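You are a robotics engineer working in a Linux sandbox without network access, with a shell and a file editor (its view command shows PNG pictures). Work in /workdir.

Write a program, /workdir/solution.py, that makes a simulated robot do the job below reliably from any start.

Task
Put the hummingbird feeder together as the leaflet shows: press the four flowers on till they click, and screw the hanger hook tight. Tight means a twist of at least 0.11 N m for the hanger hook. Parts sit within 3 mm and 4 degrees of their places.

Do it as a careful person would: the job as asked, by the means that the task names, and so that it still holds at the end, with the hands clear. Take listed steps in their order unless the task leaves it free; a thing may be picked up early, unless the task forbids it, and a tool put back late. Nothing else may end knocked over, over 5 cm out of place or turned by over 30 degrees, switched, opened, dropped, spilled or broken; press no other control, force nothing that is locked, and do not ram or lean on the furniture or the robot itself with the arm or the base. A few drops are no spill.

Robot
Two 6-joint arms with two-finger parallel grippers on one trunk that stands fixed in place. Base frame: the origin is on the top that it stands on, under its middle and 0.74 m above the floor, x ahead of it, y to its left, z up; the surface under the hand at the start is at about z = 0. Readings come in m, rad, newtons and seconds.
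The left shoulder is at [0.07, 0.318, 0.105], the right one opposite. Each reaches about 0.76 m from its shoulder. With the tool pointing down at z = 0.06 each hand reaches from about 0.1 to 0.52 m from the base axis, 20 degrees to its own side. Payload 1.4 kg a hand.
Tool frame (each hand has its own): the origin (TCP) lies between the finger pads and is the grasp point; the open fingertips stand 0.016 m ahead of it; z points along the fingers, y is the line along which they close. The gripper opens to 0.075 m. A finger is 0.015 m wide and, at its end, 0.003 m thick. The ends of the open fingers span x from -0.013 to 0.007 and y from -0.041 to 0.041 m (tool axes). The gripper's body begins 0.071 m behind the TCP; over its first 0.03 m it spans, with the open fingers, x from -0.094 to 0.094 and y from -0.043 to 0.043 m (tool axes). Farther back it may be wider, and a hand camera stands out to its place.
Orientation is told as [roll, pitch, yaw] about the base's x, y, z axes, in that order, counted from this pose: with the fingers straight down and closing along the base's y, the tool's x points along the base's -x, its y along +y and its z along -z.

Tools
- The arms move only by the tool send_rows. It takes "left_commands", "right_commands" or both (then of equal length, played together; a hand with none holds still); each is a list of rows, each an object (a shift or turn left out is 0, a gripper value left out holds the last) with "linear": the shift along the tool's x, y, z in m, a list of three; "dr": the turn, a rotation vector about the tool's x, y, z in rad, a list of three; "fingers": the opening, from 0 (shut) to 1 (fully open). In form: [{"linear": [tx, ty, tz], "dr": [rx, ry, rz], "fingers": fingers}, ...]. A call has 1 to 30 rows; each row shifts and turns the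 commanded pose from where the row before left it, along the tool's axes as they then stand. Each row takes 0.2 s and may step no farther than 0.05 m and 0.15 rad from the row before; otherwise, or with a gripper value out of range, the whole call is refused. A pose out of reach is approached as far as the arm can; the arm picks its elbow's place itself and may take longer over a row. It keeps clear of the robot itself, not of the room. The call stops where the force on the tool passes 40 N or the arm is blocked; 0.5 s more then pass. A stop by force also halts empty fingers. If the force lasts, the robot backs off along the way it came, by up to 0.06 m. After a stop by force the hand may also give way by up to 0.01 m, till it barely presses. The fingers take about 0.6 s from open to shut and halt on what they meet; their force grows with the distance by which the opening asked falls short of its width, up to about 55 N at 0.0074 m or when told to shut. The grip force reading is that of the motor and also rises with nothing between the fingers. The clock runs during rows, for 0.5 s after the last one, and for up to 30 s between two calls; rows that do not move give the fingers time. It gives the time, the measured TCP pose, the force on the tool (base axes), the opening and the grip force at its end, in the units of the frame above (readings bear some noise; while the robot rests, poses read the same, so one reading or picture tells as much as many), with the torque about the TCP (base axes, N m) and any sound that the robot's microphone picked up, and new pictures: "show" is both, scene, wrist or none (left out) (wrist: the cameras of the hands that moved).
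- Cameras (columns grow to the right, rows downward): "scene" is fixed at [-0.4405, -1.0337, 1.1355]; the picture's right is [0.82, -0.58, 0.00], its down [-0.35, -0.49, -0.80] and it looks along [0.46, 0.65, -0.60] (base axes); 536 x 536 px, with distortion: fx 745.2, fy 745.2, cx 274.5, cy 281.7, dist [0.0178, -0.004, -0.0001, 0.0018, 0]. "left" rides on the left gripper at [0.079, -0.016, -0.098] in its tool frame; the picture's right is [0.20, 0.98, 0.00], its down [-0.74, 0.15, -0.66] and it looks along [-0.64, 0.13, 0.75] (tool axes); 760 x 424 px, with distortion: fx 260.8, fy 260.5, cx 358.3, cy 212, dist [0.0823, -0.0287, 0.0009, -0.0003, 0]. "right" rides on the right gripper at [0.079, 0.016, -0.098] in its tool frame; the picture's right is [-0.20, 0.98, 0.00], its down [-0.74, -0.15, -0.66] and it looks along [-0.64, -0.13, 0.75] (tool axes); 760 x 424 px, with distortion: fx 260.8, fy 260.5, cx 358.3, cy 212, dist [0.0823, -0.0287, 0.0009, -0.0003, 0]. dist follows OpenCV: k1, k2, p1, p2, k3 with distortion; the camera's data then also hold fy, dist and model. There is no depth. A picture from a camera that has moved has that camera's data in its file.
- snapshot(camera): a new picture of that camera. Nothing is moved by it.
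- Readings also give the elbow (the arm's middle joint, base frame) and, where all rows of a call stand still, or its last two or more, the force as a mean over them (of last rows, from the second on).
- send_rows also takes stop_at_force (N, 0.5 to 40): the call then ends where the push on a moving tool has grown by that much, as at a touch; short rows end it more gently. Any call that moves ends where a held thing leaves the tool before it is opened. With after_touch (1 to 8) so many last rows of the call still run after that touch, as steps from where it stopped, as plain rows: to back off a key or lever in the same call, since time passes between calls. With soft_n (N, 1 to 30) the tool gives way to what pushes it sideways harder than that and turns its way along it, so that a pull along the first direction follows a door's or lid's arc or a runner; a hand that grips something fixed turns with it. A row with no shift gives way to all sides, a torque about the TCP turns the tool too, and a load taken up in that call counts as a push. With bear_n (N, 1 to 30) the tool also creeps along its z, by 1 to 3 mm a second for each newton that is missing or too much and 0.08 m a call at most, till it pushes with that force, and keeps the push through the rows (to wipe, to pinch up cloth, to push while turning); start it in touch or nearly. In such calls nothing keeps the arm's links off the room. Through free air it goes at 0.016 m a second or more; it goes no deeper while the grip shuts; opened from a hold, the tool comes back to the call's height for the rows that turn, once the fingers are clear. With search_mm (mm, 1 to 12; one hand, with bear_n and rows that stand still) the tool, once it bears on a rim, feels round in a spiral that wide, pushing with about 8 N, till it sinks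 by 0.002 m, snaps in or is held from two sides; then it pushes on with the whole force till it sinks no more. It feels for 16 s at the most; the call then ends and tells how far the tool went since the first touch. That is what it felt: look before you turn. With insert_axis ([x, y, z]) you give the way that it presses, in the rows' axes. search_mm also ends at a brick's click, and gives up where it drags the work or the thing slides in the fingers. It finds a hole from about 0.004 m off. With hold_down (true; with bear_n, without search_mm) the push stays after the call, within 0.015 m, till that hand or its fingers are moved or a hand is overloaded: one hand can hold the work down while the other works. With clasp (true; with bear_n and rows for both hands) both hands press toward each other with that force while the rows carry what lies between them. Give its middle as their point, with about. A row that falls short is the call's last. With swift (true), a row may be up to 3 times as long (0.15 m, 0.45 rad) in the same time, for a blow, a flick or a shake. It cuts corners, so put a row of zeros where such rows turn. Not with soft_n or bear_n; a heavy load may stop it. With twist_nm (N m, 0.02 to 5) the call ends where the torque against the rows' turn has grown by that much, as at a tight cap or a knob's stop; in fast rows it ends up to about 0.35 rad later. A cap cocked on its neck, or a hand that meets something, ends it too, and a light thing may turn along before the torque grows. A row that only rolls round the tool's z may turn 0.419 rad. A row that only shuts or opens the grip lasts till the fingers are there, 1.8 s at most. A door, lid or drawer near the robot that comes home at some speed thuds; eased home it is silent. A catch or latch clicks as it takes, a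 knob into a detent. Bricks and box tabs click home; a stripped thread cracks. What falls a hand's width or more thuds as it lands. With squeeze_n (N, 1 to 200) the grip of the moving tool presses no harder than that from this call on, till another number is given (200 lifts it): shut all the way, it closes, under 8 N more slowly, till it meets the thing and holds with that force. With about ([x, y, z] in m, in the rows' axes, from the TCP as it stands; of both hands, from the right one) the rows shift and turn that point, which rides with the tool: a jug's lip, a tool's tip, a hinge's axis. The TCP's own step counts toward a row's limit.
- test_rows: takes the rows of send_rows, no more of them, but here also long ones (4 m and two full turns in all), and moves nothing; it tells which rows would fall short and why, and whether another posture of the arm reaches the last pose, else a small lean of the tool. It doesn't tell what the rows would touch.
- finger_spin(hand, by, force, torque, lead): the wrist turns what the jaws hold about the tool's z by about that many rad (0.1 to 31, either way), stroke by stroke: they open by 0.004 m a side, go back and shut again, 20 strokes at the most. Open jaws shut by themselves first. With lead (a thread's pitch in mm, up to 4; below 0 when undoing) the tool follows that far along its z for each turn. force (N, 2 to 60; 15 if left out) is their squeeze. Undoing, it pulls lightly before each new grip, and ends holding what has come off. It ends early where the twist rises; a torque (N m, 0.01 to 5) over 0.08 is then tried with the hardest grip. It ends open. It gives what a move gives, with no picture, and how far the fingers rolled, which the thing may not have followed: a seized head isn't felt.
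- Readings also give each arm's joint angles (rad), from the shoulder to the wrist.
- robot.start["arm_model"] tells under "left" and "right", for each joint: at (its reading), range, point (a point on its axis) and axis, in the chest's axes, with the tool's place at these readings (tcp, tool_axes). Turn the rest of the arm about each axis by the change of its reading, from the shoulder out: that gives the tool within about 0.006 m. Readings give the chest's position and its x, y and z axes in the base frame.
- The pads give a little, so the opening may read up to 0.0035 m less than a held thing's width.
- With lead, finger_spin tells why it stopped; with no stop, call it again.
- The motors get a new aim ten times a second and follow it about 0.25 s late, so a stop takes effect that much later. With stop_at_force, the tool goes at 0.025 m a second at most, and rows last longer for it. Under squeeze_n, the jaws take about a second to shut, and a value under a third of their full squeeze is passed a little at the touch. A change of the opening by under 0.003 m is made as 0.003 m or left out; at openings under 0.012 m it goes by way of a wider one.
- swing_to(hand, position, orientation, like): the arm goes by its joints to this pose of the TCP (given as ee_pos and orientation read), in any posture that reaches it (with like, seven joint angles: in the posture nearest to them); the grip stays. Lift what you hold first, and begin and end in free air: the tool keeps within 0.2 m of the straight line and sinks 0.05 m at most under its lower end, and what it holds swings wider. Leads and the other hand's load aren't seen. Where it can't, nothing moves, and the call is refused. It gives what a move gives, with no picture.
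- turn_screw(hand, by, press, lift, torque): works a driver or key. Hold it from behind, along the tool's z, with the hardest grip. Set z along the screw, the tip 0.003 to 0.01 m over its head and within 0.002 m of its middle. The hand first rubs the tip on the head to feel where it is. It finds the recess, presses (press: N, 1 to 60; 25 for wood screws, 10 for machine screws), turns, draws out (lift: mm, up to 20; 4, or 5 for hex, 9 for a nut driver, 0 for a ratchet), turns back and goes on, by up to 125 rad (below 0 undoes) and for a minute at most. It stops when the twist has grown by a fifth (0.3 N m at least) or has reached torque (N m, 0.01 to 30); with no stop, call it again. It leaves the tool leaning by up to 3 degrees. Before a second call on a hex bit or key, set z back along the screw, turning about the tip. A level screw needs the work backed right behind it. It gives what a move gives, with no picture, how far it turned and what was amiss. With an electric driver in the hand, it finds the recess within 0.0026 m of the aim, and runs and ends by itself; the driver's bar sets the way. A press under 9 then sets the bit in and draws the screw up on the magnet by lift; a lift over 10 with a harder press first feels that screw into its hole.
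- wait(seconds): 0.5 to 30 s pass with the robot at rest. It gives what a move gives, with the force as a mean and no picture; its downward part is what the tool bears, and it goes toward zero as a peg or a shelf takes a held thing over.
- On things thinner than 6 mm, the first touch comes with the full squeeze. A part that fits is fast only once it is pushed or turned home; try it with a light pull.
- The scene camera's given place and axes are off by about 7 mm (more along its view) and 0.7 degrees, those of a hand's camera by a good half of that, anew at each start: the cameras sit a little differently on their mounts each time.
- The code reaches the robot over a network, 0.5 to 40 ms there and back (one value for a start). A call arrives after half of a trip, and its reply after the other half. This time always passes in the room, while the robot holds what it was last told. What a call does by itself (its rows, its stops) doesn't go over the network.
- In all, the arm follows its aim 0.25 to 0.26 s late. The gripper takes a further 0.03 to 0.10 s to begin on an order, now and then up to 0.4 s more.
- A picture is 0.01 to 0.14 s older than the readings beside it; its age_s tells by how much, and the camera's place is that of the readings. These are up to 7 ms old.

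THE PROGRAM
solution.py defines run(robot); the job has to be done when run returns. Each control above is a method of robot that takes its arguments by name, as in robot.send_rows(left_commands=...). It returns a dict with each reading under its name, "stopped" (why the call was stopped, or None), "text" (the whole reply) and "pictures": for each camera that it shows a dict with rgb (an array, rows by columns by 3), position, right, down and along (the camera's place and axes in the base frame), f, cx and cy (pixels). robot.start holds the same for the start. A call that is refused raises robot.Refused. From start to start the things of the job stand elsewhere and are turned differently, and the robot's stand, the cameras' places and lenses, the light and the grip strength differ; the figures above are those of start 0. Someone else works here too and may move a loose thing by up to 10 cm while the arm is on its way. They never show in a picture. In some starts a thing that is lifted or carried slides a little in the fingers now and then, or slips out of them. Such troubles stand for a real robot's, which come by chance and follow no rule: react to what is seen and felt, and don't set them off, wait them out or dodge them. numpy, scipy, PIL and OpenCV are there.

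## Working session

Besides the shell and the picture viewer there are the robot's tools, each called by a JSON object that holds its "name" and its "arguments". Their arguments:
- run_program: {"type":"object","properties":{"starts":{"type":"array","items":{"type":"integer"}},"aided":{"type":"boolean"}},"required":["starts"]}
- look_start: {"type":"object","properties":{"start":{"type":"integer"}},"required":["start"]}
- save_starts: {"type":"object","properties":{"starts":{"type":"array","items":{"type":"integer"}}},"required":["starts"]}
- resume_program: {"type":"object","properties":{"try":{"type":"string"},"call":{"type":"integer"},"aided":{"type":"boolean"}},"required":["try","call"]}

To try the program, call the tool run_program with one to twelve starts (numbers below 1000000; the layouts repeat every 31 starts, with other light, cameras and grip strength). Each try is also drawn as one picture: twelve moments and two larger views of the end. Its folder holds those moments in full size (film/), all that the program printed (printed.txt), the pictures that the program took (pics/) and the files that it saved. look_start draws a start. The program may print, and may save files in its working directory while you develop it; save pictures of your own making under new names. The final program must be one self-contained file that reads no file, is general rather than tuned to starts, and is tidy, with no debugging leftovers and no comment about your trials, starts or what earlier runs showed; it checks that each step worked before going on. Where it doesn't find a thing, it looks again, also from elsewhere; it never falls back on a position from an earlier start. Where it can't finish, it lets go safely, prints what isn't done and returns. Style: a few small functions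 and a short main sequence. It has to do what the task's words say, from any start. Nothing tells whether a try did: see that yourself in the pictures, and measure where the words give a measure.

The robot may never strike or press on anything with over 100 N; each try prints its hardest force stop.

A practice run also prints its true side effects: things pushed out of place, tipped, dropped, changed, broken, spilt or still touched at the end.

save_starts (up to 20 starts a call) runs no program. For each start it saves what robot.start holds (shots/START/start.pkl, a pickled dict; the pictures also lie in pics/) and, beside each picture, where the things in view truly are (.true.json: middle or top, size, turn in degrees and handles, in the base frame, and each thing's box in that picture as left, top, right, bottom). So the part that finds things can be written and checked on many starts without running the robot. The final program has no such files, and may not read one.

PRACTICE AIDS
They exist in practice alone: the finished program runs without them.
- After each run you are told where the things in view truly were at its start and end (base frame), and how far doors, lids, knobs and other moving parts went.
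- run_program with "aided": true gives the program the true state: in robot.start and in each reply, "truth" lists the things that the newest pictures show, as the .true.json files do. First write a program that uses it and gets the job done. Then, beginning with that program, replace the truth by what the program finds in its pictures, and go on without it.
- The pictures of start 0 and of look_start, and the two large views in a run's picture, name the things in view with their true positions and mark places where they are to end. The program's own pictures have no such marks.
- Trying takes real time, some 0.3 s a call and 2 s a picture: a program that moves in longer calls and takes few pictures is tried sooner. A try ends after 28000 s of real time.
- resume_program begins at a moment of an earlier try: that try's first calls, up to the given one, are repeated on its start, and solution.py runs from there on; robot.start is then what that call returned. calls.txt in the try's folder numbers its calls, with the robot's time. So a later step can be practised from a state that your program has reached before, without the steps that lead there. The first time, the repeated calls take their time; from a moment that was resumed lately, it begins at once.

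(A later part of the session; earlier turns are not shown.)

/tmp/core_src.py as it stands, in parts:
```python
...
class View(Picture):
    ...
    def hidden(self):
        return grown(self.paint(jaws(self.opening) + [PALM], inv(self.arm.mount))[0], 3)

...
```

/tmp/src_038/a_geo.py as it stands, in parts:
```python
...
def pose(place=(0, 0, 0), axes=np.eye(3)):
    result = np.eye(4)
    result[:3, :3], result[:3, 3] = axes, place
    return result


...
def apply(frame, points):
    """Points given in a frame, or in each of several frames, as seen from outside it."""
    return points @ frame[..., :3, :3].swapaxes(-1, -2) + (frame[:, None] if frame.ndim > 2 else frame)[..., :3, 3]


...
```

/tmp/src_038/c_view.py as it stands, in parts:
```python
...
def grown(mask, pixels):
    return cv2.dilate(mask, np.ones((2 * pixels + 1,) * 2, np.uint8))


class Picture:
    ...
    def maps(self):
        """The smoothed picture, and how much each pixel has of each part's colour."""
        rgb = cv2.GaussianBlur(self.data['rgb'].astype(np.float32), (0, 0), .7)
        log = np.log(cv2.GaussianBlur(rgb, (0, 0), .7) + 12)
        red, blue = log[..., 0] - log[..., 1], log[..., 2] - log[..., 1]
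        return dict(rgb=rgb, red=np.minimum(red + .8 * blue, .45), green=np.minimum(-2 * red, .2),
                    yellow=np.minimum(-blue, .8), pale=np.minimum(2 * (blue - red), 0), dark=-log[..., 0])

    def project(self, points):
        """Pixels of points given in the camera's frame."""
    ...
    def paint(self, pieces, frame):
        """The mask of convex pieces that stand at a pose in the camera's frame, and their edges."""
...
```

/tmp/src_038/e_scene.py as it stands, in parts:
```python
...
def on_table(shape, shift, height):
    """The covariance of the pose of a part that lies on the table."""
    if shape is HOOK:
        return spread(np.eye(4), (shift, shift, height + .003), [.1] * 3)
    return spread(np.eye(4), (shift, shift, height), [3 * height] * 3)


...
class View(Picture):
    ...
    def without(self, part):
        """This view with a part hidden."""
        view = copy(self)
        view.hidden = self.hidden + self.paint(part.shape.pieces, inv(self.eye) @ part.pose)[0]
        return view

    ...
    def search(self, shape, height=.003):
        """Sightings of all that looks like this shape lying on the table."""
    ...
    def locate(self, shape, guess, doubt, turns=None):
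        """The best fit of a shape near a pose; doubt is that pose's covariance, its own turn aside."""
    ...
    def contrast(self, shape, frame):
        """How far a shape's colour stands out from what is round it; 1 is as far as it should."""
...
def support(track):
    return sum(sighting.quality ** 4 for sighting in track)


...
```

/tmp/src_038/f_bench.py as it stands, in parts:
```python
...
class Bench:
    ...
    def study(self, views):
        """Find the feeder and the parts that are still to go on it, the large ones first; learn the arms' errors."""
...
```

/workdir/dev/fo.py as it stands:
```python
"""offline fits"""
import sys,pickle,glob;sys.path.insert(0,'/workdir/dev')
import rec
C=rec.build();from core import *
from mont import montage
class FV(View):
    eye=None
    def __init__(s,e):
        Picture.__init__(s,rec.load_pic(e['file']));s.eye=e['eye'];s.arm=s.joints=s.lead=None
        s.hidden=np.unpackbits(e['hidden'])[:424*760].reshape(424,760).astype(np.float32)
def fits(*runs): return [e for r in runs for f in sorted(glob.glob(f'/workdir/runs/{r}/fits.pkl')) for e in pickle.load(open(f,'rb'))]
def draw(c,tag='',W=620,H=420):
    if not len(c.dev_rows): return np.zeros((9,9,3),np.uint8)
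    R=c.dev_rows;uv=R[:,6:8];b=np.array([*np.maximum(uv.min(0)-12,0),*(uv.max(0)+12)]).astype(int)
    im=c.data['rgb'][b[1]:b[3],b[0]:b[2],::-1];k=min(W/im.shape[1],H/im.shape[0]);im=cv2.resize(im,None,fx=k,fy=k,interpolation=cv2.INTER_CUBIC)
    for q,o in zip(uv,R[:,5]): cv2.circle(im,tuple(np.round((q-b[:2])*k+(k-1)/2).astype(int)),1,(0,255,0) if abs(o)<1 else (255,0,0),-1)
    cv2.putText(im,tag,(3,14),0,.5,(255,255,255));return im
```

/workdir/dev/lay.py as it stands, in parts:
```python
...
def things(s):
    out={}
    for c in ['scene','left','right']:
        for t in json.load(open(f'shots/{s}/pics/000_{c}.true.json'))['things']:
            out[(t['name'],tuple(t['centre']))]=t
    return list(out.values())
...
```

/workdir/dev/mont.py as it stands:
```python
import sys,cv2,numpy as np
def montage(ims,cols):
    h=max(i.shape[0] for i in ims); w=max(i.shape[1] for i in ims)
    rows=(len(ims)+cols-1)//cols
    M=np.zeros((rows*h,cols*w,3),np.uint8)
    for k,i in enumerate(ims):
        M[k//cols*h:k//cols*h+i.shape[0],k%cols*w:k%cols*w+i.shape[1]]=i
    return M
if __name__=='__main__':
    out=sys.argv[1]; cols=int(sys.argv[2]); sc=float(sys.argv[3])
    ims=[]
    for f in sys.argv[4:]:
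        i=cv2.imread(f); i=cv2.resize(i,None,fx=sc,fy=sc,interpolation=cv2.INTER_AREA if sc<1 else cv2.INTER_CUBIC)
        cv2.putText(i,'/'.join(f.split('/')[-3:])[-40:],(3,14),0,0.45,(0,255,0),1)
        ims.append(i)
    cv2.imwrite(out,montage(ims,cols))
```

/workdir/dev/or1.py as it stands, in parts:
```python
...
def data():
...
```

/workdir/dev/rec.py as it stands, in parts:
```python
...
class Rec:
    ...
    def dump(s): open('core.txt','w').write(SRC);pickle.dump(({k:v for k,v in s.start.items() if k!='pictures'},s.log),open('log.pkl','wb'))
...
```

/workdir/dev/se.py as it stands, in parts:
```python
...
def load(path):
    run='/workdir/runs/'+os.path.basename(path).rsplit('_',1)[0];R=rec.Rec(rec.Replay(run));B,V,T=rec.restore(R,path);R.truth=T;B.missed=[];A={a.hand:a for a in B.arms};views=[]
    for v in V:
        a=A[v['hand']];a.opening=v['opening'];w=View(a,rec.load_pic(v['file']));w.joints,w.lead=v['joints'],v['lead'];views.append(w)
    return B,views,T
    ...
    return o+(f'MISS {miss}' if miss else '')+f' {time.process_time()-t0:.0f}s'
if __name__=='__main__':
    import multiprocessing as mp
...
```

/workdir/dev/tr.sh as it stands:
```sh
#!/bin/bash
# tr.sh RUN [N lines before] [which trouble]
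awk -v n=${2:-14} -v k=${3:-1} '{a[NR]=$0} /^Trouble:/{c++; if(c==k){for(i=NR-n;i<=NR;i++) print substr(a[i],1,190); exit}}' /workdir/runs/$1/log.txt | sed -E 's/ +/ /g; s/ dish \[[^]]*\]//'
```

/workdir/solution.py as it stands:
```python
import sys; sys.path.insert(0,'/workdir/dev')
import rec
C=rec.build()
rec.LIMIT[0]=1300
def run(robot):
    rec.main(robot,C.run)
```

```bash
cd /workdir; cat dev/rec.py; cat /tmp/spd.log
```

```text
"""dev wrapper: logs every call; builds the module from src"""
import os
os.environ.setdefault('OPENBLAS_NUM_THREADS','1')
import glob,pickle,time,sys,types,re,io
import numpy as np,cv2
def source(dev=True):
    s=''.join(open(f).read() for f in sorted(glob.glob('/workdir/src/*.py')))
    return s if dev else ''.join(l for l in s.splitlines(True) if '# DEV' not in l)
SRC=None
def build():
    global SRC
    m=types.ModuleType('core');sys.modules['core']=m;s=SRC=SRC or source();p=f'/tmp/core_{abs(hash(s))%99999}.py';open(p,'w').write(s);exec(compile(s,p,'exec'),m.__dict__)
    cv2.setNumThreads(1);np.set_printoptions(suppress=True,linewidth=200,legacy='1.25');m.tell=tell;m.keep=keep;m.save=save
    return m
CUR=None;LIMIT=[1100];N=[0];SHOTS=[]
def truth_of(R,name,near=None):
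    T=[t for t in (R.truth or []) if t['name']==name]
    if not T: return None
    return T[0] if near is None else min(T,key=lambda t:np.linalg.norm(np.array(t['centre'])-near))
def tell(arm,tag,goal,part=None):
    import core as C
    R=arm.robot;e=C.gap(goal,arm.tool);r=arm.reply;h=arm.hand;x='';part=part or arm.load
    d=truth_of(R,'nectar dish')
    if part is not None and R.truth:
        est=(arm.tool@arm.held if arm.load else part.pose)[:3,3];t=truth_of(R,part.shape.name,est)
        if t:
            x=f"| true z {t['foot_top_z'][0]*1e3:.0f} tilt {t['tilt']}"
            if d and np.hypot(*(np.array(t['centre'])-d['centre'])[:2])<.08:
                o=np.array(t['centre'])-d['centre'];c=truth_of(R,'feeder cover')
                if part.shape is C.FLOWER and c: o=min((np.array(t['centre'])-c['centre']-.0476*C.heading(np.radians(c['yaw']+45+90*k)) for k in range(4)),key=lambda v:np.hypot(*v[:2]))
                x+=f" off {(o[:2]*1e3).round().astype(int)} dish {d['centre'][:2]} t{d['tilt']}"
    elif d and tag.startswith(('roll','stroke')):
        t=truth_of(R,'hanger hook')
        if t: x=f"| z {t['foot_top_z'][0]*1e3:.0f} t{t['tilt']} yaw {t['yaw']:.0f} rel {(t['yaw']-d['yaw'])%360:.0f} dish {d['centre'][:2]} t{d['tilt']}"
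    snd=[l for l in r['text'].split('\n') if not l.startswith(('left_','right_','chest','t:','left joints','right joints'))]
    print(f"  [{R.n} {R.t:.0f}s] {tag} e{(e[:3]*1e3).round(1)} {np.degrees(np.linalg.norm(e[3:])):.1f}d f{np.round(r[h+'_contact_force']).astype(int)} w{arm.opening*1e3:.1f}",x,*snd)
def keep(view,tag):
    import core as C
    R=view.dev_rows;uv=R[:,6:8]
    if not len(uv): return
    b=np.array([*np.maximum(uv.min(0)-15,0),*(uv.max(0)+15)]).astype(int)
    im=view.data['rgb'][b[1]:b[3],b[0]:b[2],::-1];k=min(470/im.shape[1],330/im.shape[0]);im=cv2.resize(im,None,fx=k,fy=k,interpolation=cv2.INTER_CUBIC)
    for q,o in zip(uv,R[:,5]): cv2.circle(im,tuple(np.round((q-b[:2])*k+(k-1)/2).astype(int)),1,(0,255,0) if abs(o)<1 else (255,0,0),-1)
    cv2.putText(im,f'{view.arm.robot.n} {tag}',(3,14),0,.5,(255,255,255));N[0]+=1;cv2.imwrite(f'fit{N[0]:03d}_{tag}.jpg',im)
class Rec:
    def __init__(s,robot,n=0):
        global CUR;CUR=s
        s.r=robot;s.start=robot.start;s.n0=n;s.Refused=robot.Refused;s.log=[];s.t0=time.time();s.truth=robot.start.get('truth');s.t=robot.start.get('t');s.n=n
    def __getattr__(s,name):
        if name.startswith('__'): raise AttributeError(name)
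        def call(**kw):
            if len(s.log)>LIMIT[0]: raise KeyboardInterrupt('call limit')
            r=getattr(s.r,name)(**kw);s.n+=1;s.truth=r.get('truth',s.truth);s.t=r.get('t',s.t)
            s.log.append((name,kw,{k:v for k,v in r.items() if k!='pictures'}));return r
        return call
    def dump(s): open('core.txt','w').write(SRC);pickle.dump(({k:v for k,v in s.start.items() if k!='pictures'},s.log),open('log.pkl','wb'))
SHAPES=('DISH','RING','COVER','FLOWER','MOAT','HOOK','STANDING')
class P(pickle.Pickler):
    def persistent_id(s,o):
        import core
        if type(o) is core.Picture: return ('cam',{k:(v if k!='rgb' else None) for k,v in o.data.items()})
        if isinstance(o,Rec): return 'robot'
        for n in SHAPES:
            if o is getattr(core,n): return n
class U(pickle.Unpickler):
    def persistent_load(s,k):
        import core
        if isinstance(k,tuple): return core.Picture({**k[1],'rgb':np.zeros((424,760,3),np.uint8)})
        return s.robot if k=='robot' else getattr(core,k)
def save(R,tag,*state,**kw):
    if kw: report(state[0])
    P(open(f'ck_{tag}.pkl' if not os.path.exists(f'ck_{tag}.pkl') and tag!='trouble' else f'ck_{tag}_{R.n}.pkl','wb')).dump((R.n,state));print(f'== checkpoint {tag} call {R.n} t {R.t:.0f} cpu {time.process_time():.0f} real {time.time()-R.t0:.0f}')
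def restore(R,path):
    u=U(open(path,'rb'));u.robot=R;R.n,state=u.load();return state
class Replay:
    """a robot that answers from a run's log"""
    class Refused(Exception): pass
    def __init__(s,run):
        s.start,s.log=pickle.load(open(run+'/log.pkl','rb'));s.k=0
        s.start['pictures']={h:load_pic(f'{run}/pics/000_{h}.png') for h in('left','right') if os.path.exists(f'{run}/pics/000_{h}.png')}
        s.pics=[f for f in sorted(glob.glob(run+'/pics/*.png'),key=lambda f:int(os.path.basename(f).split('_')[0])) if not os.path.basename(f).startswith('000')]
    def __getattr__(s,name):
        if name.startswith('__'): raise AttributeError(name)
        def call(**kw):
            n,k,r=s.log[s.k];s.k+=1;assert n==name,(s.k,n,name)
            if n=='snapshot': r={**r,'pictures':{kw['camera']:load_pic(s.pics.pop(0))}}
            return r
        return call
def load_pic(f):
    import json
    d=json.load(open(f[:-4]+'.json'));d['rgb']=cv2.imread(f)[:,:,::-1].copy();d['file']=f;return d

def main(robot,job,ck=None,loud=0):
    """runs job(R,*state); all output goes to log.txt, only '==' lines and the end to stdout"""
    import contextlib,traceback
    R=Rec(robot);state=restore(R,ck) if ck else ();out=io.StringIO()
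    try:
        with contextlib.redirect_stdout(out): job(R,*state)
    except BaseException as e: out.write(traceback.format_exc())
    finally:
        R.dump();T=out.getvalue();open('log.txt','w').write(T);L=T.strip().split('\n')
        print(' '.join(l.split()[2]+'@'+l.split()[4] if l[0]=='=' else '<'+l[9:70]+'>' for l in L if l.startswith(('== check','Trouble:')) and not l.startswith('== checkpoint s')),'|',L[-1][:150])
def report(B):
    import core as C
    for p in B.parts:
        t=truth_of(CUR,p.shape.name,p.pose[:3,3]);c=C.apply(p.pose,.0585*C.UP) if p.shape is C.HOOK else p.pose[:3,3]
        if t: print(p.shape.name[-5:],((c-t['centre'])[:2]*1e3).round(),end='; ')
    print()
```

```bash
cd /workdir; pkill xargs; pkill -f spd.py; export OMP_NUM_THREADS=1; (timeout 560 python dev/sv.py runs/038_start135 &  timeout 560 python dev/sv.py runs/038_start133; timeout 200 python dev/spd.py runs/038_start129 6; wait); ls /tmp/sv | wc -l; ls /tmp/sv | grep 038
```

```text
/workdir/runs/038_start129 48
25
038_start133_380.pkl
038_start133_425.pkl
038_start133_522.pkl
038_start133_569.pkl
038_start133_80.pkl
038_start135_130.pkl
038_start135_454.pkl
038_start135_511.pkl
038_start135_609.pkl
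038_start135_665.pkl
038_start135_76.pkl
038_start135_763.pkl
038_start135_817.pkl
```

```bash
cd /workdir; cat > /tmp/fv.py <<'E'
import sys;sys.path.insert(0,'/workdir/dev')
from se import *
B,views,T=load(sys.argv[1]);at=np.array([float(x) for x in sys.argv[2].split(',')]+[0])
with contextlib.redirect_stdout(io.StringIO()): B.study(views)
tiles=[]
for k,v in enumerate(views):
    px=v.project(apply(inv(v.eye),at+.01*UP));z=apply(inv(v.eye),at)[2]
    if z<.02 or not(10<px[0]<750 and 10<px[1]<414) or v.hidden[int(px[1]),int(px[0])]: continue
    S=[s for s in v.search(FLOWER) if norm((s.pose()[:3,3]-at)[:2])<.03];d=v.locate(FLOWER,pose(at),on_table(FLOWER,.012,.003))
    x,y=px.astype(int);im=np.pad(v.data['rgb'],((40,40),(40,40),(0,0)))[y:y+80,x:x+80];m=np.pad(v.maps['yellow'],40)[y:y+80,x:x+80]
    print(k,v.arm.hand,'range %.2f'%d.range,'search',[(round(s.share,2),round(s.quality,2)) for s in S],'direct %.2f %.2f'%(d.share,d.quality),'contrast %.2f'%v.contrast(FLOWER,d.frame),im[40,40],im[5,5],im[75,75])
    tiles.append(cv2.resize(np.r_[im[...,::-1],np.dstack([np.uint8(np.clip(m/.8*255,0,255))]*3)],None,fx=2,fy=2,interpolation=cv2.INTER_CUBIC))
cv2.imwrite(sys.argv[3],np.hstack(tiles[:10]))
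E
python /tmp/fv.py /tmp/sv/038_start135_130.pkl .120,.048 /tmp/a.png; python -c "
import sys;sys.path.insert(0,'dev')
from lay import things
print([(t['name'],t['centre']) for t in things(9)])";  sed -n 1,18p runs/038_start133/log.txt | cut -c1-300; grep -n "Trouble" runs/038_start133/log.txt; dev/tr.sh 038_start133 12 1;  dev/tr.sh 038_start133 22 2
```

```text
2 left range 0.42 search [(0.97, 0.97)] direct 0.97 0.97 contrast 1.53 [144 119  30] [0 0 0] [201 177 140]
3 left range 0.41 search [(0.95, 0.95)] direct 0.95 0.95 contrast 1.68 [112  90  16] [230 211 168] [187 163 128]
4 left range 0.45 search [(0.92, 0.92)] direct 0.92 0.92 contrast 1.19 [94 67  0] [255 251 193] [62 50 36]
5 left range 0.43 search [(1.0, 1.0)] direct 0.97 0.97 contrast 1.66 [181 154  46] [189 159 113] [183 156 112]
12 right range 0.43 search [(0.98, 0.98)] direct 0.98 0.98 contrast 1.63 [67 55  0] [0 0 0] [163 144 108]
13 right range 0.47 search [(0.97, 0.97)] direct 0.97 0.97 contrast 1.29 [87 70  0] [69 69 67] [142 128 104]
14 right range 0.47 search [(0.97, 0.97)] direct 0.97 0.97 contrast 1.69 [149 127  34] [153 139 110] [116 113 108]
20 left range 0.48 search [(0.87, 0.87)] direct 0.87 0.87 contrast 1.57 [141 116  33] [224 196 154] [216 191 151]
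21 left range 0.45 search [(0.97, 0.97)] direct 0.97 0.97 contrast 1.62 [98 75  0] [227 200 151] [188 164 126]
22 left range 0.47 search [(0.95, 0.95)] direct 0.95 0.95 contrast 1.66 [220 188  56] [207 177 130] [179 164 142]
28 right range 0.45 search [(1.0, 1.0)] direct 1.00 1.00 contrast 1.51 [104  85  13] [170 149 115] [170 155 124]
[('nectar dish', [0.322, 0.09, 0.048]), ('perch ring', [0.459, 0.283, 0.006]), ('feeder cover', [0.187, -0.051, 0.015]), ('ant moat', [0.584, 0.521, 0.013]), ('feeder flower', [0.241, 0.206, 0.008]), ('feeder flower', [0.191, 0.273, 0.008]), ('feeder flower', [0.143, 0.13, 0.008]), ('feeder flower', [-0.014, 0.12, 0.008]), ('hanger hook', [0.502, 0.468, 0.009]), ('hook block', [0.643, 0.368, 0.01]), ('feeder leaflet', [0.588, 0.019, 0.133]), ('blue pot', [0.691, 0.599, 0.037]), ('purple pot', [0.752, 0.537, 0.037])]
    nectar dish [5.2]
    perch ring [2.94]
    feeder cover [7.52, 0.14, 0.09, 0.06]
found [('dish', 5.2), ('ring', 2.9), ('over', 7.5)]
    feeder flower [6.12, 4.74, 3.47, 3.31, 0.5, 0.11, 0.23]
    ant moat [1.91, 0.1]
    hanger hook [0.43]
found [('dish', 5.2), ('ring', 2.9), ('over', 7.5), ('ower', 6.1), ('ower', 4.7), ('ower', 3.3), ('ower', 3.5), ('moat', 1.9), ('hook', 0.4)]
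 dish [-7. -6.];  ring [ -4. -11.]; cover [-9. -3.]; lower [-2. -3.]; lower [-6. -1.]; lower [-4.  2.]; lower [-5. -5.];  moat [ -1. -14.];  hook [  0. -11.]; 
== checkpoint p0 call 80 t 118 cpu 26 real 303
 awkward 0.0
 take perch ring left cost 0.27 pitch 0 [ 0.28  0.34  1.88  0.95  1.6  -0.88] 0.021
   vantage [0. 0. 0.] [-0.77 -0.76 -0.76]
   spot perch ring 0.93 0.93 [ 0.8 -0.9  3.8]
  [90 154s] down 28 e[-0.5 -0.1  0.8] 0.6d f[ 1 -1  3] w21.4 
  [91 155s] down 14 e[ 0.3 -0.2  1. ] 0.4d f[0 0 3] w21.4 
  [92 156s] down 0 e[-0.1 -0.4 -0.1] 0.4d f[0 0 3] w21.4 
  [93 157s] shut e[-0.2 -0.3 -0.2] 0.4d f[-2  0  5] w4.3 | true z 0 tilt 0
147:Trouble: the feeder flower is not where it was.
169:Trouble: the feeder flower is not where it was.
 [283 379s] done e[0. 0. 0.] 0.0d f[ 0 0 -5] w75.0 | true z 46 tilt 0 off [0 0] t0
== checkpoint p5 call 283 t 379 cpu 42 real 805
 awkward 0.0
 take feeder flower left cost 1.12 pitch 10 [ 2. -0.25 2.42 0.84 1.47 -0.8 ] 0.05
 barred [ 2. -0.25 2.42 0.84 1.47 -0.8 ]
 take feeder flower left cost 1.46 pitch 20 [ 1.86 -0.31 2.46 0.86 1.27 -1.19] 0.05
 barred [ 1.86 -0.31 2.46 0.86 1.27 -1.19]
 take feeder flower left cost 1.62 pitch 20 [ 2. -0.43 2.55 0.68 1.74 0.48] 0.05
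 barred [ 2. -0.43 2.55 0.68 1.74 0.48]
 take feeder flower right cost 1.80 pitch 20 [ 1.7 0.68 1.28 1.16 1.2 -1.73] 0.05
 vantage [0. 0. 0.] [-0.86 1.1 4.16]
['right hand out of reach, approached as far as the arm can: row 21 (row 21: the arm would meet the other arm; short by 0.005 m and 0.017 rad)']
Trouble: the feeder flower is not where it was.
Trouble: the feeder flower is not where it was.
== checkpoint trouble call 297 t 400 cpu 45 real 836
 feeder [2.56]
found [('eder', 2.6)]
 feeder flower [3.08, 0.49, 0.13, 0.05]
 ant moat [2.31, 0.04]
 hanger hook [0.36]
found [('eder', 2.6), ('ower', 3.1), ('moat', 2.3), ('hook', 0.4)]
 feeder [4.58]
found [('eder', 4.6)]
 feeder flower [3.7, 1.24, 0.43, 0.35]
 ant moat [4.23, 0.37, 0.12, 0.21]
 hanger hook [1.67, 0.05]
found [('eder', 4.6), ('ower', 1.2), ('moat', 4.2), ('hook', 1.7)]
lower [197. 304.]; moat [ -0. -11.]; hook [ 1. -8.]; 
== checkpoint p5 call 425 t 616 cpu 80 real 1170
 awkward 0.0
 take feeder flower left cost 3.87 pitch 20 [-0.31 0.86 0.99 1.06 1.36 -0.74] 0.05
 vantage [-0.04 0. 0. ] [-0.88 -0.87 -0.8 ]
 spot feeder flower 0.31 0.31 [-3.1 3.9 -0.9]
 spot feeder flower 0.4 0.4 [-1.5 1.6 -1.3]
 spot feeder flower 0.45 0.45 [-1.6 0.9 -1.1]
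Trouble: the feeder flower is not where it was.
```

View /tmp/a.png

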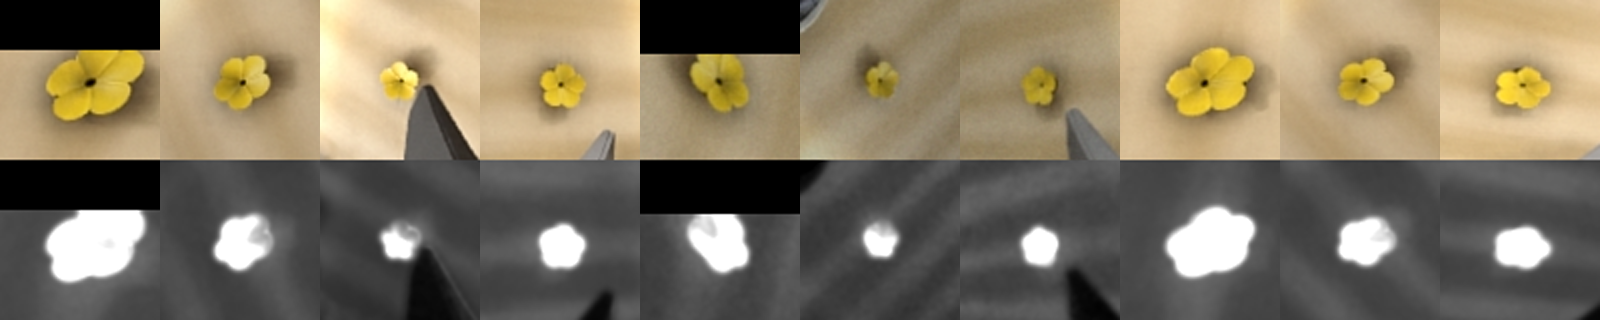

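```bash
cd /workdir; python /tmp/fv.py /tmp/sv/038_start135_130.pkl .340,-.106 /tmp/a.png; python /tmp/fv.py /tmp/sv/038_start135_511.pkl .340,-.106 /tmp/b.png;  python dev/mont.py /tmp/m.png 1 1 /tmp/a.png /tmp/b.png; sed -n 170,200p runs/038_start133/log.txt | cut -c1-150
```

```text
3 left range 0.53 search [(0.75, 0.44)] direct 0.67 0.40 contrast 0.60 [226 214 132] [205 183 149] [226 123 125]
4 left range 0.61 search [(0.64, 0.37)] direct 0.68 0.38 contrast 0.56 [255 255 205] [47 41 36] [243 158 162]
6 left range 0.58 search [(0.76, 0.58)] direct 0.88 0.75 contrast 0.85 [255 234 113] [174  29  25] [229 201 159]
11 right range 0.44 search [(0.55, 0.17)] direct 0.54 0.20 contrast 0.37 [160 157  97] [200 187 149] [171 162 139]
12 right range 0.49 search [(0.7, 0.46)] direct 0.77 0.49 contrast 0.63 [197 192 140] [202 193 160] [173 161 138]
15 right range 0.47 search [(0.72, 0.52)] direct 0.72 0.52 contrast 0.72 [180 173  77] [166 152 125] [194 179 141]
21 left range 0.52 search [(0.57, 0.37)] direct 0.72 0.46 contrast 0.63 [236 224 140] [210 189 157] [236 124 126]
22 left range 0.49 search [(0.77, 0.55)] direct 0.81 0.58 contrast 0.71 [135 112   1] [250  59  54] [230 203 162]
27 right range 0.45 search [(0.78, 0.53)] direct 0.74 0.50 contrast 0.67 [189 188 120] [185 168 130] [161 147 119]
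29 right range 0.45 search [(0.6, 0.27)] direct 0.59 0.27 contrast 0.46 [170 160  68] [0 0 0] [166 144 107]
30 right range 0.49 search [(0.64, 0.38)] direct 0.68 0.40 contrast 0.59 [160 143  43] [157 142 109] [68 67 68]
3 left range 0.53 search [(0.75, 0.55)] direct 0.78 0.56 contrast 0.73 [255 242 147] [229 203 167] [254 244 200]
4 left range 0.61 search [(0.6, 0.41)] direct 0.60 0.40 contrast 0.67 [197 177  83] [42 37 33] [205 185 156]
6 left range 0.58 search [(0.92, 0.68)] direct 0.92 0.66 contrast 0.72 [248 223  96] [225 193 139] [216 188 146]
11 right range 0.44 search [(0.53, 0.22)] direct 0.44 0.14 contrast 0.32 [143 131  55] [212 199 159] [191 178 154]
12 right range 0.49 search [(0.68, 0.41)] direct 0.70 0.43 contrast 0.60 [179 167  97] [201 193 158] [171 162 138]
15 right range 0.46 search [(0.76, 0.58)] direct 0.72 0.53 contrast 0.74 [101  91  11] [163 150 125] [191 177 135]
21 left range 0.52 search [(0.68, 0.41)] direct 0.69 0.42 contrast 0.61 [233 222 148] [200 180 150] [217 190 147]
22 left range 0.49 search [(0.79, 0.54)] direct 0.74 0.50 contrast 0.68 [231 203  84] [220 191 146] [222 196 156]
27 right range 0.45 search [(0.71, 0.49)] direct 0.74 0.50 contrast 0.67 [202 200 138] [201 188 149] [168 153 123]
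30 right range 0.48 search [(0.6, 0.24)] direct 0.64 0.29 contrast 0.46 [173 164  78] [149 134 104] [98 90 72]
== checkpoint trouble call 447 t 657 cpu 82 real 1215
    feeder [2.66]
found [('eder', 2.7)]
    feeder flower [2.69, 0.63, 0.08, 0.05]
    ant moat [2.59]
    hanger hook [0.39, 0.06]
found [('eder', 2.7), ('ower', 2.7), ('moat', 2.6), ('hook', 0.4)]
    feeder [4.57]
found [('eder', 4.6)]
    feeder flower [3.48, 1.28, 0.27, 0.33]
    ant moat [5.84, 0.27, 0.08]
    hanger hook [1.5, 0.05]
found [('eder', 4.6), ('ower', 3.5), ('moat', 5.8), ('hook', 1.5)]
lower [-5.  3.];  moat [  1. -12.];  hook [ 3. -9.]; 
== checkpoint p5 call 569 t 861 cpu 122 real 1506
 awkward 0.0
 take feeder flower left cost 0.30 pitch 10 [ 2.01 -0.25  2.42  0.84  1.47 -0.79] 0.05
   barred [ 2.01 -0.25  2.42  0.84  1.47 -0.79]
 take feeder flower left cost 0.49 pitch 10 [ 2.03 -0.25  2.42  1.01  1.44 -1.84] 0.05
   vantage [0. 0. 0.] [-0.92  1.49  4.32]
   spot feeder flower 0.88 0.88 [0.8 0.1 0.2]
  [581 904s] down 28 e[ 0.5 -1.   2.6] 0.8d f[1 1 3] w50.0 
  [582 905s] down 14 e[0.8 0.  1.2] 0.6d f[0 1 3] w50.0 
  [583 907s] down 0 e[-0.2 -1.9  2.4] 0.8d f[1 0 3] w50.0 
  [584 908s] shut e[-0.2 -1.7  1.7] 0.5d f[2 0 5] w28.6 | true z 0 tilt 0
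   held 0.78 [ 1.   1.5 -0.5 -0.  -0.6 -0.9]
   vantage [-0.04 -0.06  0.  ] [-0.82 -0.81 -0.77]
   held 0.84 [-0.2 -0.1  0.3 -1.  -0.4 -5.5]
   spot feeder 0.74 0.74 [ 2.8  1.  -0.9]
   held 0.83 [   -0.2    -0.      0.2  -207.9     8.5 -1239.8]
   spot feeder 0.8 0.8 [-1.4 -0.2  0.4]
```

View /tmp/m.png

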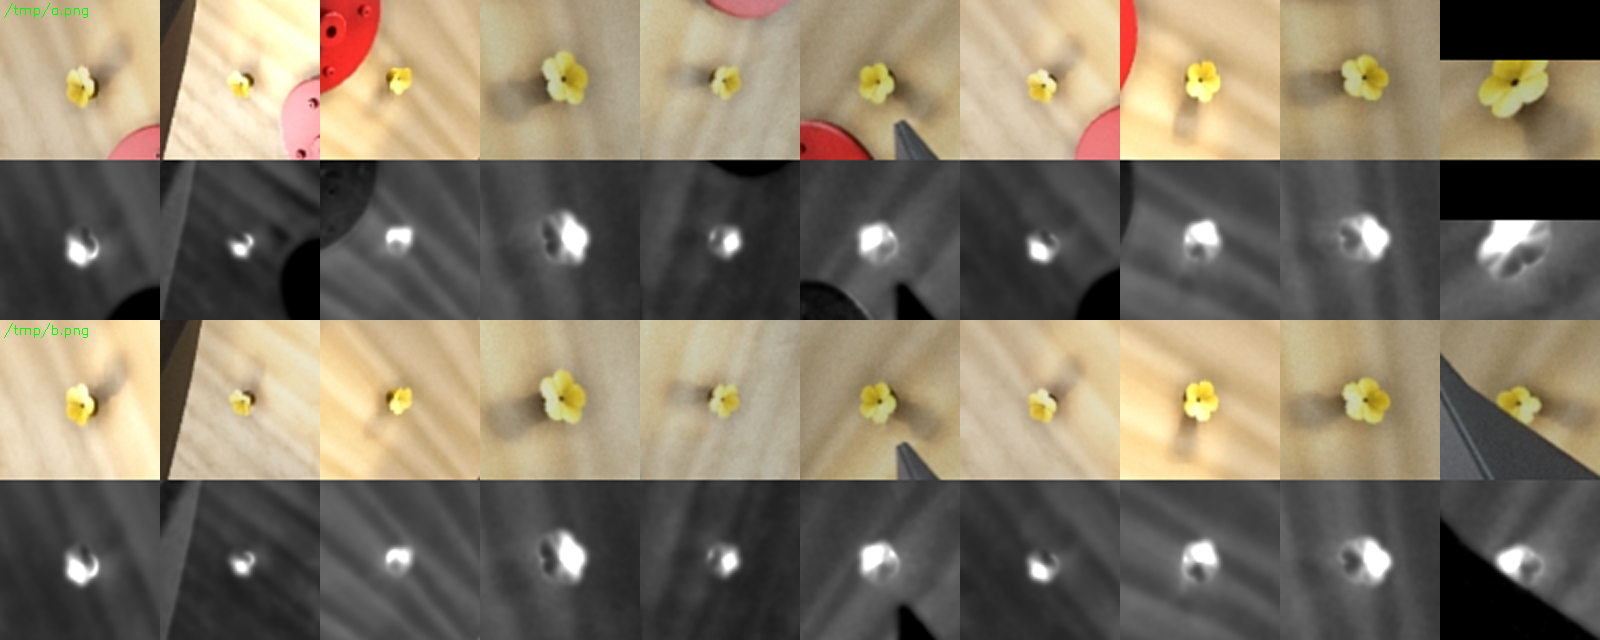

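```bash
cd /workdir; grep -h "^ take" runs/03[3-8]_*/log.txt | awk '{for(i=1;i<=NF;i++) if($i=="cost") print $(i+1),$2,$3}' | sort -n | tail -22 | tr '\n' ';'; export OMP_NUM_THREADS=1; ls -d runs/038_start* runs/037_start* runs/036_start* | grep -v "038_start13[35]" | timeout 570 xargs -P 2 -I{} python dev/sv.py {}; ls /tmp/sv | wc -l
```

```text
47.91 feeder flower;48.67 feeder flower;49.59 feeder flower;50.37 feeder flower;50.63 feeder flower;50.69 feeder flower;51.47 feeder flower;51.86 feeder flower;52.20 feeder flower;53.36 feeder flower;53.65 feeder flower;53.83 feeder flower;54.27 feeder flower;54.56 feeder flower;54.82 feeder flower;55.90 feeder flower;56.72 feeder flower;56.72 feeder flower;56.81 feeder flower;56.92 feeder flower;57.80 feeder flower;57.89 feeder flower;73Traceback (most recent call last):
  File "/workdir/dev/sv.py", line 5, in <module>
    os.chdir('/tmp/rp');rec.SRC=open(run+'/core.txt').read();G={};exec(open(run+'/solution.py').read(),G);import core as C;C=sys.modules['core'];old=C.Bench.study;C.keep=lambda *a:0;C.save=lambda *a,**k:0
                                ~~~~^^^^^^^^^^^^^^^^^
FileNotFoundError: [Errno 2] No such file or directory: '/workdir/runs/036_start1/core.txt'
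Traceback (most recent call last):
  File "/workdir/dev/sv.py", line 5, in <module>
    os.chdir('/tmp/rp');rec.SRC=open(run+'/core.txt').read();G={};exec(open(run+'/solution.py').read(),G);import core as C;C=sys.modules['core'];old=C.Bench.study;C.keep=lambda *a:0;C.save=lambda *a,**k:0
                                ~~~~^^^^^^^^^^^^^^^^^
FileNotFoundError: [Errno 2] No such file or directory: '/workdir/runs/036_start0/core.txt'
Traceback (most recent call last):
  File "/workdir/dev/sv.py", line 5, in <module>
    os.chdir('/tmp/rp');rec.SRC=open(run+'/core.txt').read();G={};exec(open(run+'/solution.py').read(),G);import core as C;C=sys.modules['core'];old=C.Bench.study;C.keep=lambda *a:0;C.save=lambda *a,**k:0
                                ~~~~^^^^^^^^^^^^^^^^^
FileNotFoundError: [Errno 2] No such file or directory: '/workdir/runs/036_start2/core.txt'
Traceback (most recent call last):
  File "/workdir/dev/sv.py", line 5, in <module>
    os.chdir('/tmp/rp');rec.SRC=open(run+'/core.txt').read();G={};exec(open(run+'/solution.py').read(),G);import core as C;C=sys.modules['core'];old=C.Bench.study;C.keep=lambda *a:0;C.save=lambda *a,**k:0
                                ~~~~^^^^^^^^^^^^^^^^^
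FileNotFoundError: [Errno 2] No such file or directory: '/workdir/runs/036_start17/core.txt'
Traceback (most recent call last):
  File "/workdir/dev/sv.py", line 5, in <module>
    os.chdir('/tmp/rp');rec.SRC=open(run+'/core.txt').read();G={};exec(open(run+'/solution.py').read(),G);import core as C;C=sys.modules['core'];old=C.Bench.study;C.keep=lambda *a:0;C.save=lambda *a,**k:0
                                ~~~~^^^^^^^^^^^^^^^^^
FileNotFoundError: [Errno 2] No such file or directory: '/workdir/runs/036_start25/core.txt'
Traceback (most recent call last):
  File "/workdir/dev/sv.py", line 5, in <module>
    os.chdir('/tmp/rp');rec.SRC=open(run+'/core.txt').read();G={};exec(open(run+'/solution.py').read(),G);import core as C;C=sys.modules['core'];old=C.Bench.study;C.keep=lambda *a:0;C.save=lambda *a,**k:0
                                ~~~~^^^^^^^^^^^^^^^^^
FileNotFoundError: [Errno 2] No such file or directory: '/workdir/runs/036_start29/core.txt'
Traceback (most recent call last):
  File "/workdir/dev/sv.py", line 5, in <module>
    os.chdir('/tmp/rp');rec.SRC=open(run+'/core.txt').read();G={};exec(open(run+'/solution.py').read(),G);import core as C;C=sys.modules['core'];old=C.Bench.study;C.keep=lambda *a:0;C.save=lambda *a,**k:0
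                                ~~~~^^^^^^^^^^^^^^^^^
FileNotFoundError: [Errno 2] No such file or directory: '/workdir/runs/036_start3/core.txt'
Traceback (most recent call last):
  File "/workdir/dev/sv.py", line 5, in <module>
    os.chdir('/tmp/rp');rec.SRC=open(run+'/core.txt').read();G={};exec(open(run+'/solution.py').read(),G);import core as C;C=sys.modules['core'];old=C.Bench.study;C.keep=lambda *a:0;C.save=lambda *a,**k:0
                                ~~~~^^^^^^^^^^^^^^^^^
FileNotFoundError: [Errno 2] No such file or directory: '/workdir/runs/036_start4/core.txt'
```

```bash
cd /workdir; for r in runs/03[3-8]_*/; do [ -f $r/log.txt ] && awk -v r=$r '/^ take/{for(i=1;i<=NF;i++) if($i=="cost") c=$(i+1); n=$3} / shut /{if(c>3) print c,n,r}' $r/log.txt; done | sort -n | tr '\n' ';'; cat > /tmp/fc.py <<'E'
"""all flower sightings with features"""
import sys;sys.path.insert(0,'/workdir/dev')
from se import *
import pickle
def feats(v,s):
    mask=v.paint(FLOWER.pieces,s.frame)[0];h=v.hidden
    i,o=(v.maps['yellow'][p>h] for p in (mask,grown(mask,6)-grown(mask,2)))
    c=(np.percentile(i,(20,35,50,65,80))-np.median(o))/.33 if min(len(i),len(o))>15 else np.zeros(5)
    return dict(share=s.share,c=c,range=s.range,at=s.pose()[:3,3],view=views.index(v) if v in views else -1)
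def one(path):
    global views
    try:
        B,views,T=load(path)
        if len(B.fitted)>5: return
        with contextlib.redirect_stdout(io.StringIO()): B.study(views)
        views=[v.without(B.feeder) for v in views]
    except Exception as e: return
    F=[np.array(t['centre'][:2]) for t in T if t['name']==FLOWER.name and t['centre'][2]<.02];H=[p for p in B.parts if p.shape.name==HOOK.name]
    S=[feats(v,s) for v in views for s in v.search(FLOWER) if s.share>.4]
    return dict(path=path,F=F,S=S,hook=H and (H[0].pose,float(support(H[0].track))),count=KIT[len(B.fitted):].count(FLOWER),nv=len(views))
if __name__=='__main__':
    import multiprocessing as mp
    with mp.Pool(2) as P: R=[r for r in P.imap(one,sorted(glob.glob('/tmp/sv/03[678]*.pkl'))) if r]
    pickle.dump(R,open('/tmp/fc.pkl','wb'));print(len(R))
E
OMP_NUM_THREADS=1 timeout 570 python /tmp/fc.py
```

```text
3.02 hook runs/037_start93/;3.05 flower runs/037_start113/;3.24 hook runs/038_start150/;3.60 flower runs/037_start105/;4.21 hook runs/035_start81/;4.24 flower runs/035_start90/;4.28 hook runs/035_start78/;4.76 hook runs/035_start81/;5.18 flower runs/035_start91/;5.48 hook runs/037_start116/;5.90 moat runs/035_start87/;7.17 flower runs/035_start90/;9.23 hook runs/035_start78/;10.01 hook runs/035_start78/;10.41 flower runs/037_start110/;12.75 flower runs/035_start79/;16.40 flower runs/035_start90/;20.79 hook runs/035_start74/;25.53 hook runs/037_start105/;27.79 hook runs/035_start74/;37.30 flower runs/035_start79/;54.27 flower runs/035_start91/;
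```

```bash
cd /workdir; ls -la /tmp/fc.pkl; ls /tmp/sv | grep -c "^03[678]"; (OMP_NUM_THREADS=1 python /tmp/fc.py > /tmp/fc.log 2>&1 &); grep -n "^ take\| shut " runs/037_start110/log.txt | cut -c1-110 | sed -n 4,30p;  grep -n "^ take.*hook\| shut " runs/037_start105/log.txt | cut -c1-110 | tail -12
```

```text
61
31:  [118 194s] shut e[ 0.4  1.3 -0. ] 0.1d f[-1  0  6] w4.2 | true z 0 tilt 0
47: take feeder cover right cost 0.28 pitch 10 [-1.26  0.46  1.59  0.84  1.55 -0.  ] 0.052
53:  [154 237s] shut e[ 0.3  0.6 -0.7] 0.3d f[1 1 5] w33.0 | true z 0 tilt 0
73: take feeder flower right cost 0.11 pitch 0 [ 0.29 -0.11  2.35  0.85  1.55  0.24] 0.05
79:  [198 289s] shut e[-0.9  0.9 -0.3] 0.6d f[ 0 -3  6] w28.4 | true z 0 tilt 0
97: take feeder flower right cost 0.14 pitch 0 [-0.62 -0.13  2.36  0.85  1.55  0.38] 0.05
103:  [237 332s] shut e[ 0.4 -0.3 -0.1] 0.3d f[1 2 4] w28.4 | true z 0 tilt 0
121: take feeder flower right cost 9.62 pitch 0 [ 0.27 -0.65  2.66  1.08  1.54  0.48] 0.05
123: take feeder flower right cost 10.80 pitch -20 [ 0.09 -0.2   2.54  1.09  1.43  0.28] 0.05
125: take feeder flower right cost 11.60 pitch 10 [ 0.49 -0.86  2.7   1.1   1.62  0.43] 0.05
127: take feeder flower right cost 17.48 pitch -10 [ 0.03 -0.47  2.63  1.09  1.46  0.49] 0.05
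129: take feeder flower right cost 23.24 pitch 20 [ 0.75 -1.08  2.73  1.17  1.77  0.67] 0.05
131: take feeder flower right cost 29.94 pitch -20 [-0.23 -0.32  2.62  1.1   1.37  0.48] 0.05
133: take feeder flower right cost 31.16 pitch 0 [ 0.45 -0.61  2.65  1.05  1.55  0.14] 0.05
135: take feeder flower right cost 31.76 pitch 20 [ 0.66 -1.12  2.74  1.14  1.67  0.33] 0.05
137: take feeder flower right cost 32.52 pitch -20 [ 1.32 -0.3   2.6   1.09  1.72 -0.53] 0.05
139: take feeder flower right cost 33.53 pitch -20 [ 0.39 -0.15  2.5   1.09  1.51  0.08] 0.05
141: take feeder flower right cost 35.83 pitch 0 [ 0.92 -0.67  2.67  1.09  1.55 -0.7 ] 0.05
143: take feeder flower right cost 36.26 pitch 0 [ 1.19 -0.96  2.73  1.31  1.55 -1.74] 0.05
145: take feeder flower right cost 36.43 pitch -10 [ 1.07 -0.46  2.62  1.08  1.63 -0.54] 0.05
147: take feeder flower right cost 37.61 pitch 20 [ 0.81 -1.01  2.72  1.2   1.84  1.  ] 0.05
149: take feeder flower right cost 38.74 pitch 30 [ 1.11 -1.32  2.76  1.27  1.92  0.73] 0.05
151: take feeder flower right cost 40.99 pitch 10 [ 0.44 -0.87  2.7   1.15  1.68  0.9 ] 0.05
153: take feeder flower right cost 41.81 pitch 30 [ 1.31 -1.14  2.75  1.32  2.04  1.23] 0.05
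155: take feeder flower right cost 41.86 pitch 10 [ 0.55 -0.86  2.7   1.08  1.55 -0.02] 0.05
157: take feeder flower right cost 43.78 pitch 10 [ 0.68 -0.85  2.69  1.14  1.41 -0.93] 0.05
159: take feeder flower right cost 45.41 pitch -20 [ 1.   -0.19  2.53  1.09  1.66 -0.33] 0.05
48:  [169 304s] shut e[ 0.8 -1.6  0.8] 0.4d f[0 0 6] w32.2 | true z 0 tilt 0
74:  [209 351s] shut e[ 0.  -0.4  0.3] 0.1d f[1 0 4] w28.4 | true z 0 tilt 0
99:  [250 403s] shut e[-0.7 -0.3  0.2] 0.2d f[-1 -3  5] w28.4 | true z 0 tilt 0
124:  [292 454s] shut e[ 0.7 -0.7  0.9] 0.2d f[2 0 5] w28.4 | true z 0 tilt 0
168:  [344 506s] shut e[ 0.5 -0.9 -0.6] 0.2d f[4 0 3] w28.3 | true z 0 tilt 1
193:  [386 560s] shut e[ 0.6  1.  -2.4] 0.1d f[2 1 6] w50.8 | true z 0 tilt 0
211: take hanger hook left cost 25.53 pitch 50 [-0.16  1.03  0.89  0.3   1.65  0.12] 0.055
217:  [428 616s] shut e[-0.2 -0.9 -6.9] 0.6d f[-3 -1  0] w2.9 | true z -10 tilt 92
223: take hanger hook left cost 0.23 pitch 35 [-0.47 -0.05  2.31  0.48  1.07 -0.85] 0.024
230:  [464 661s] shut e[0.3 0.3 0.4] 0.2d f[-2  0  4] w2.9 | true z -11 tilt 97
237: take hanger hook left cost 0.57 pitch 20 [-0.29 -0.08  2.    0.89  1.39 -0.47] 0.045
243:  [492 703s] shut e[0.5 0.6 0. ] 0.3d f[0 1 4] w3.2 | true z 0 tilt 0ls: cannot access '/tmp/fc.pkl': No such file or directory
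```

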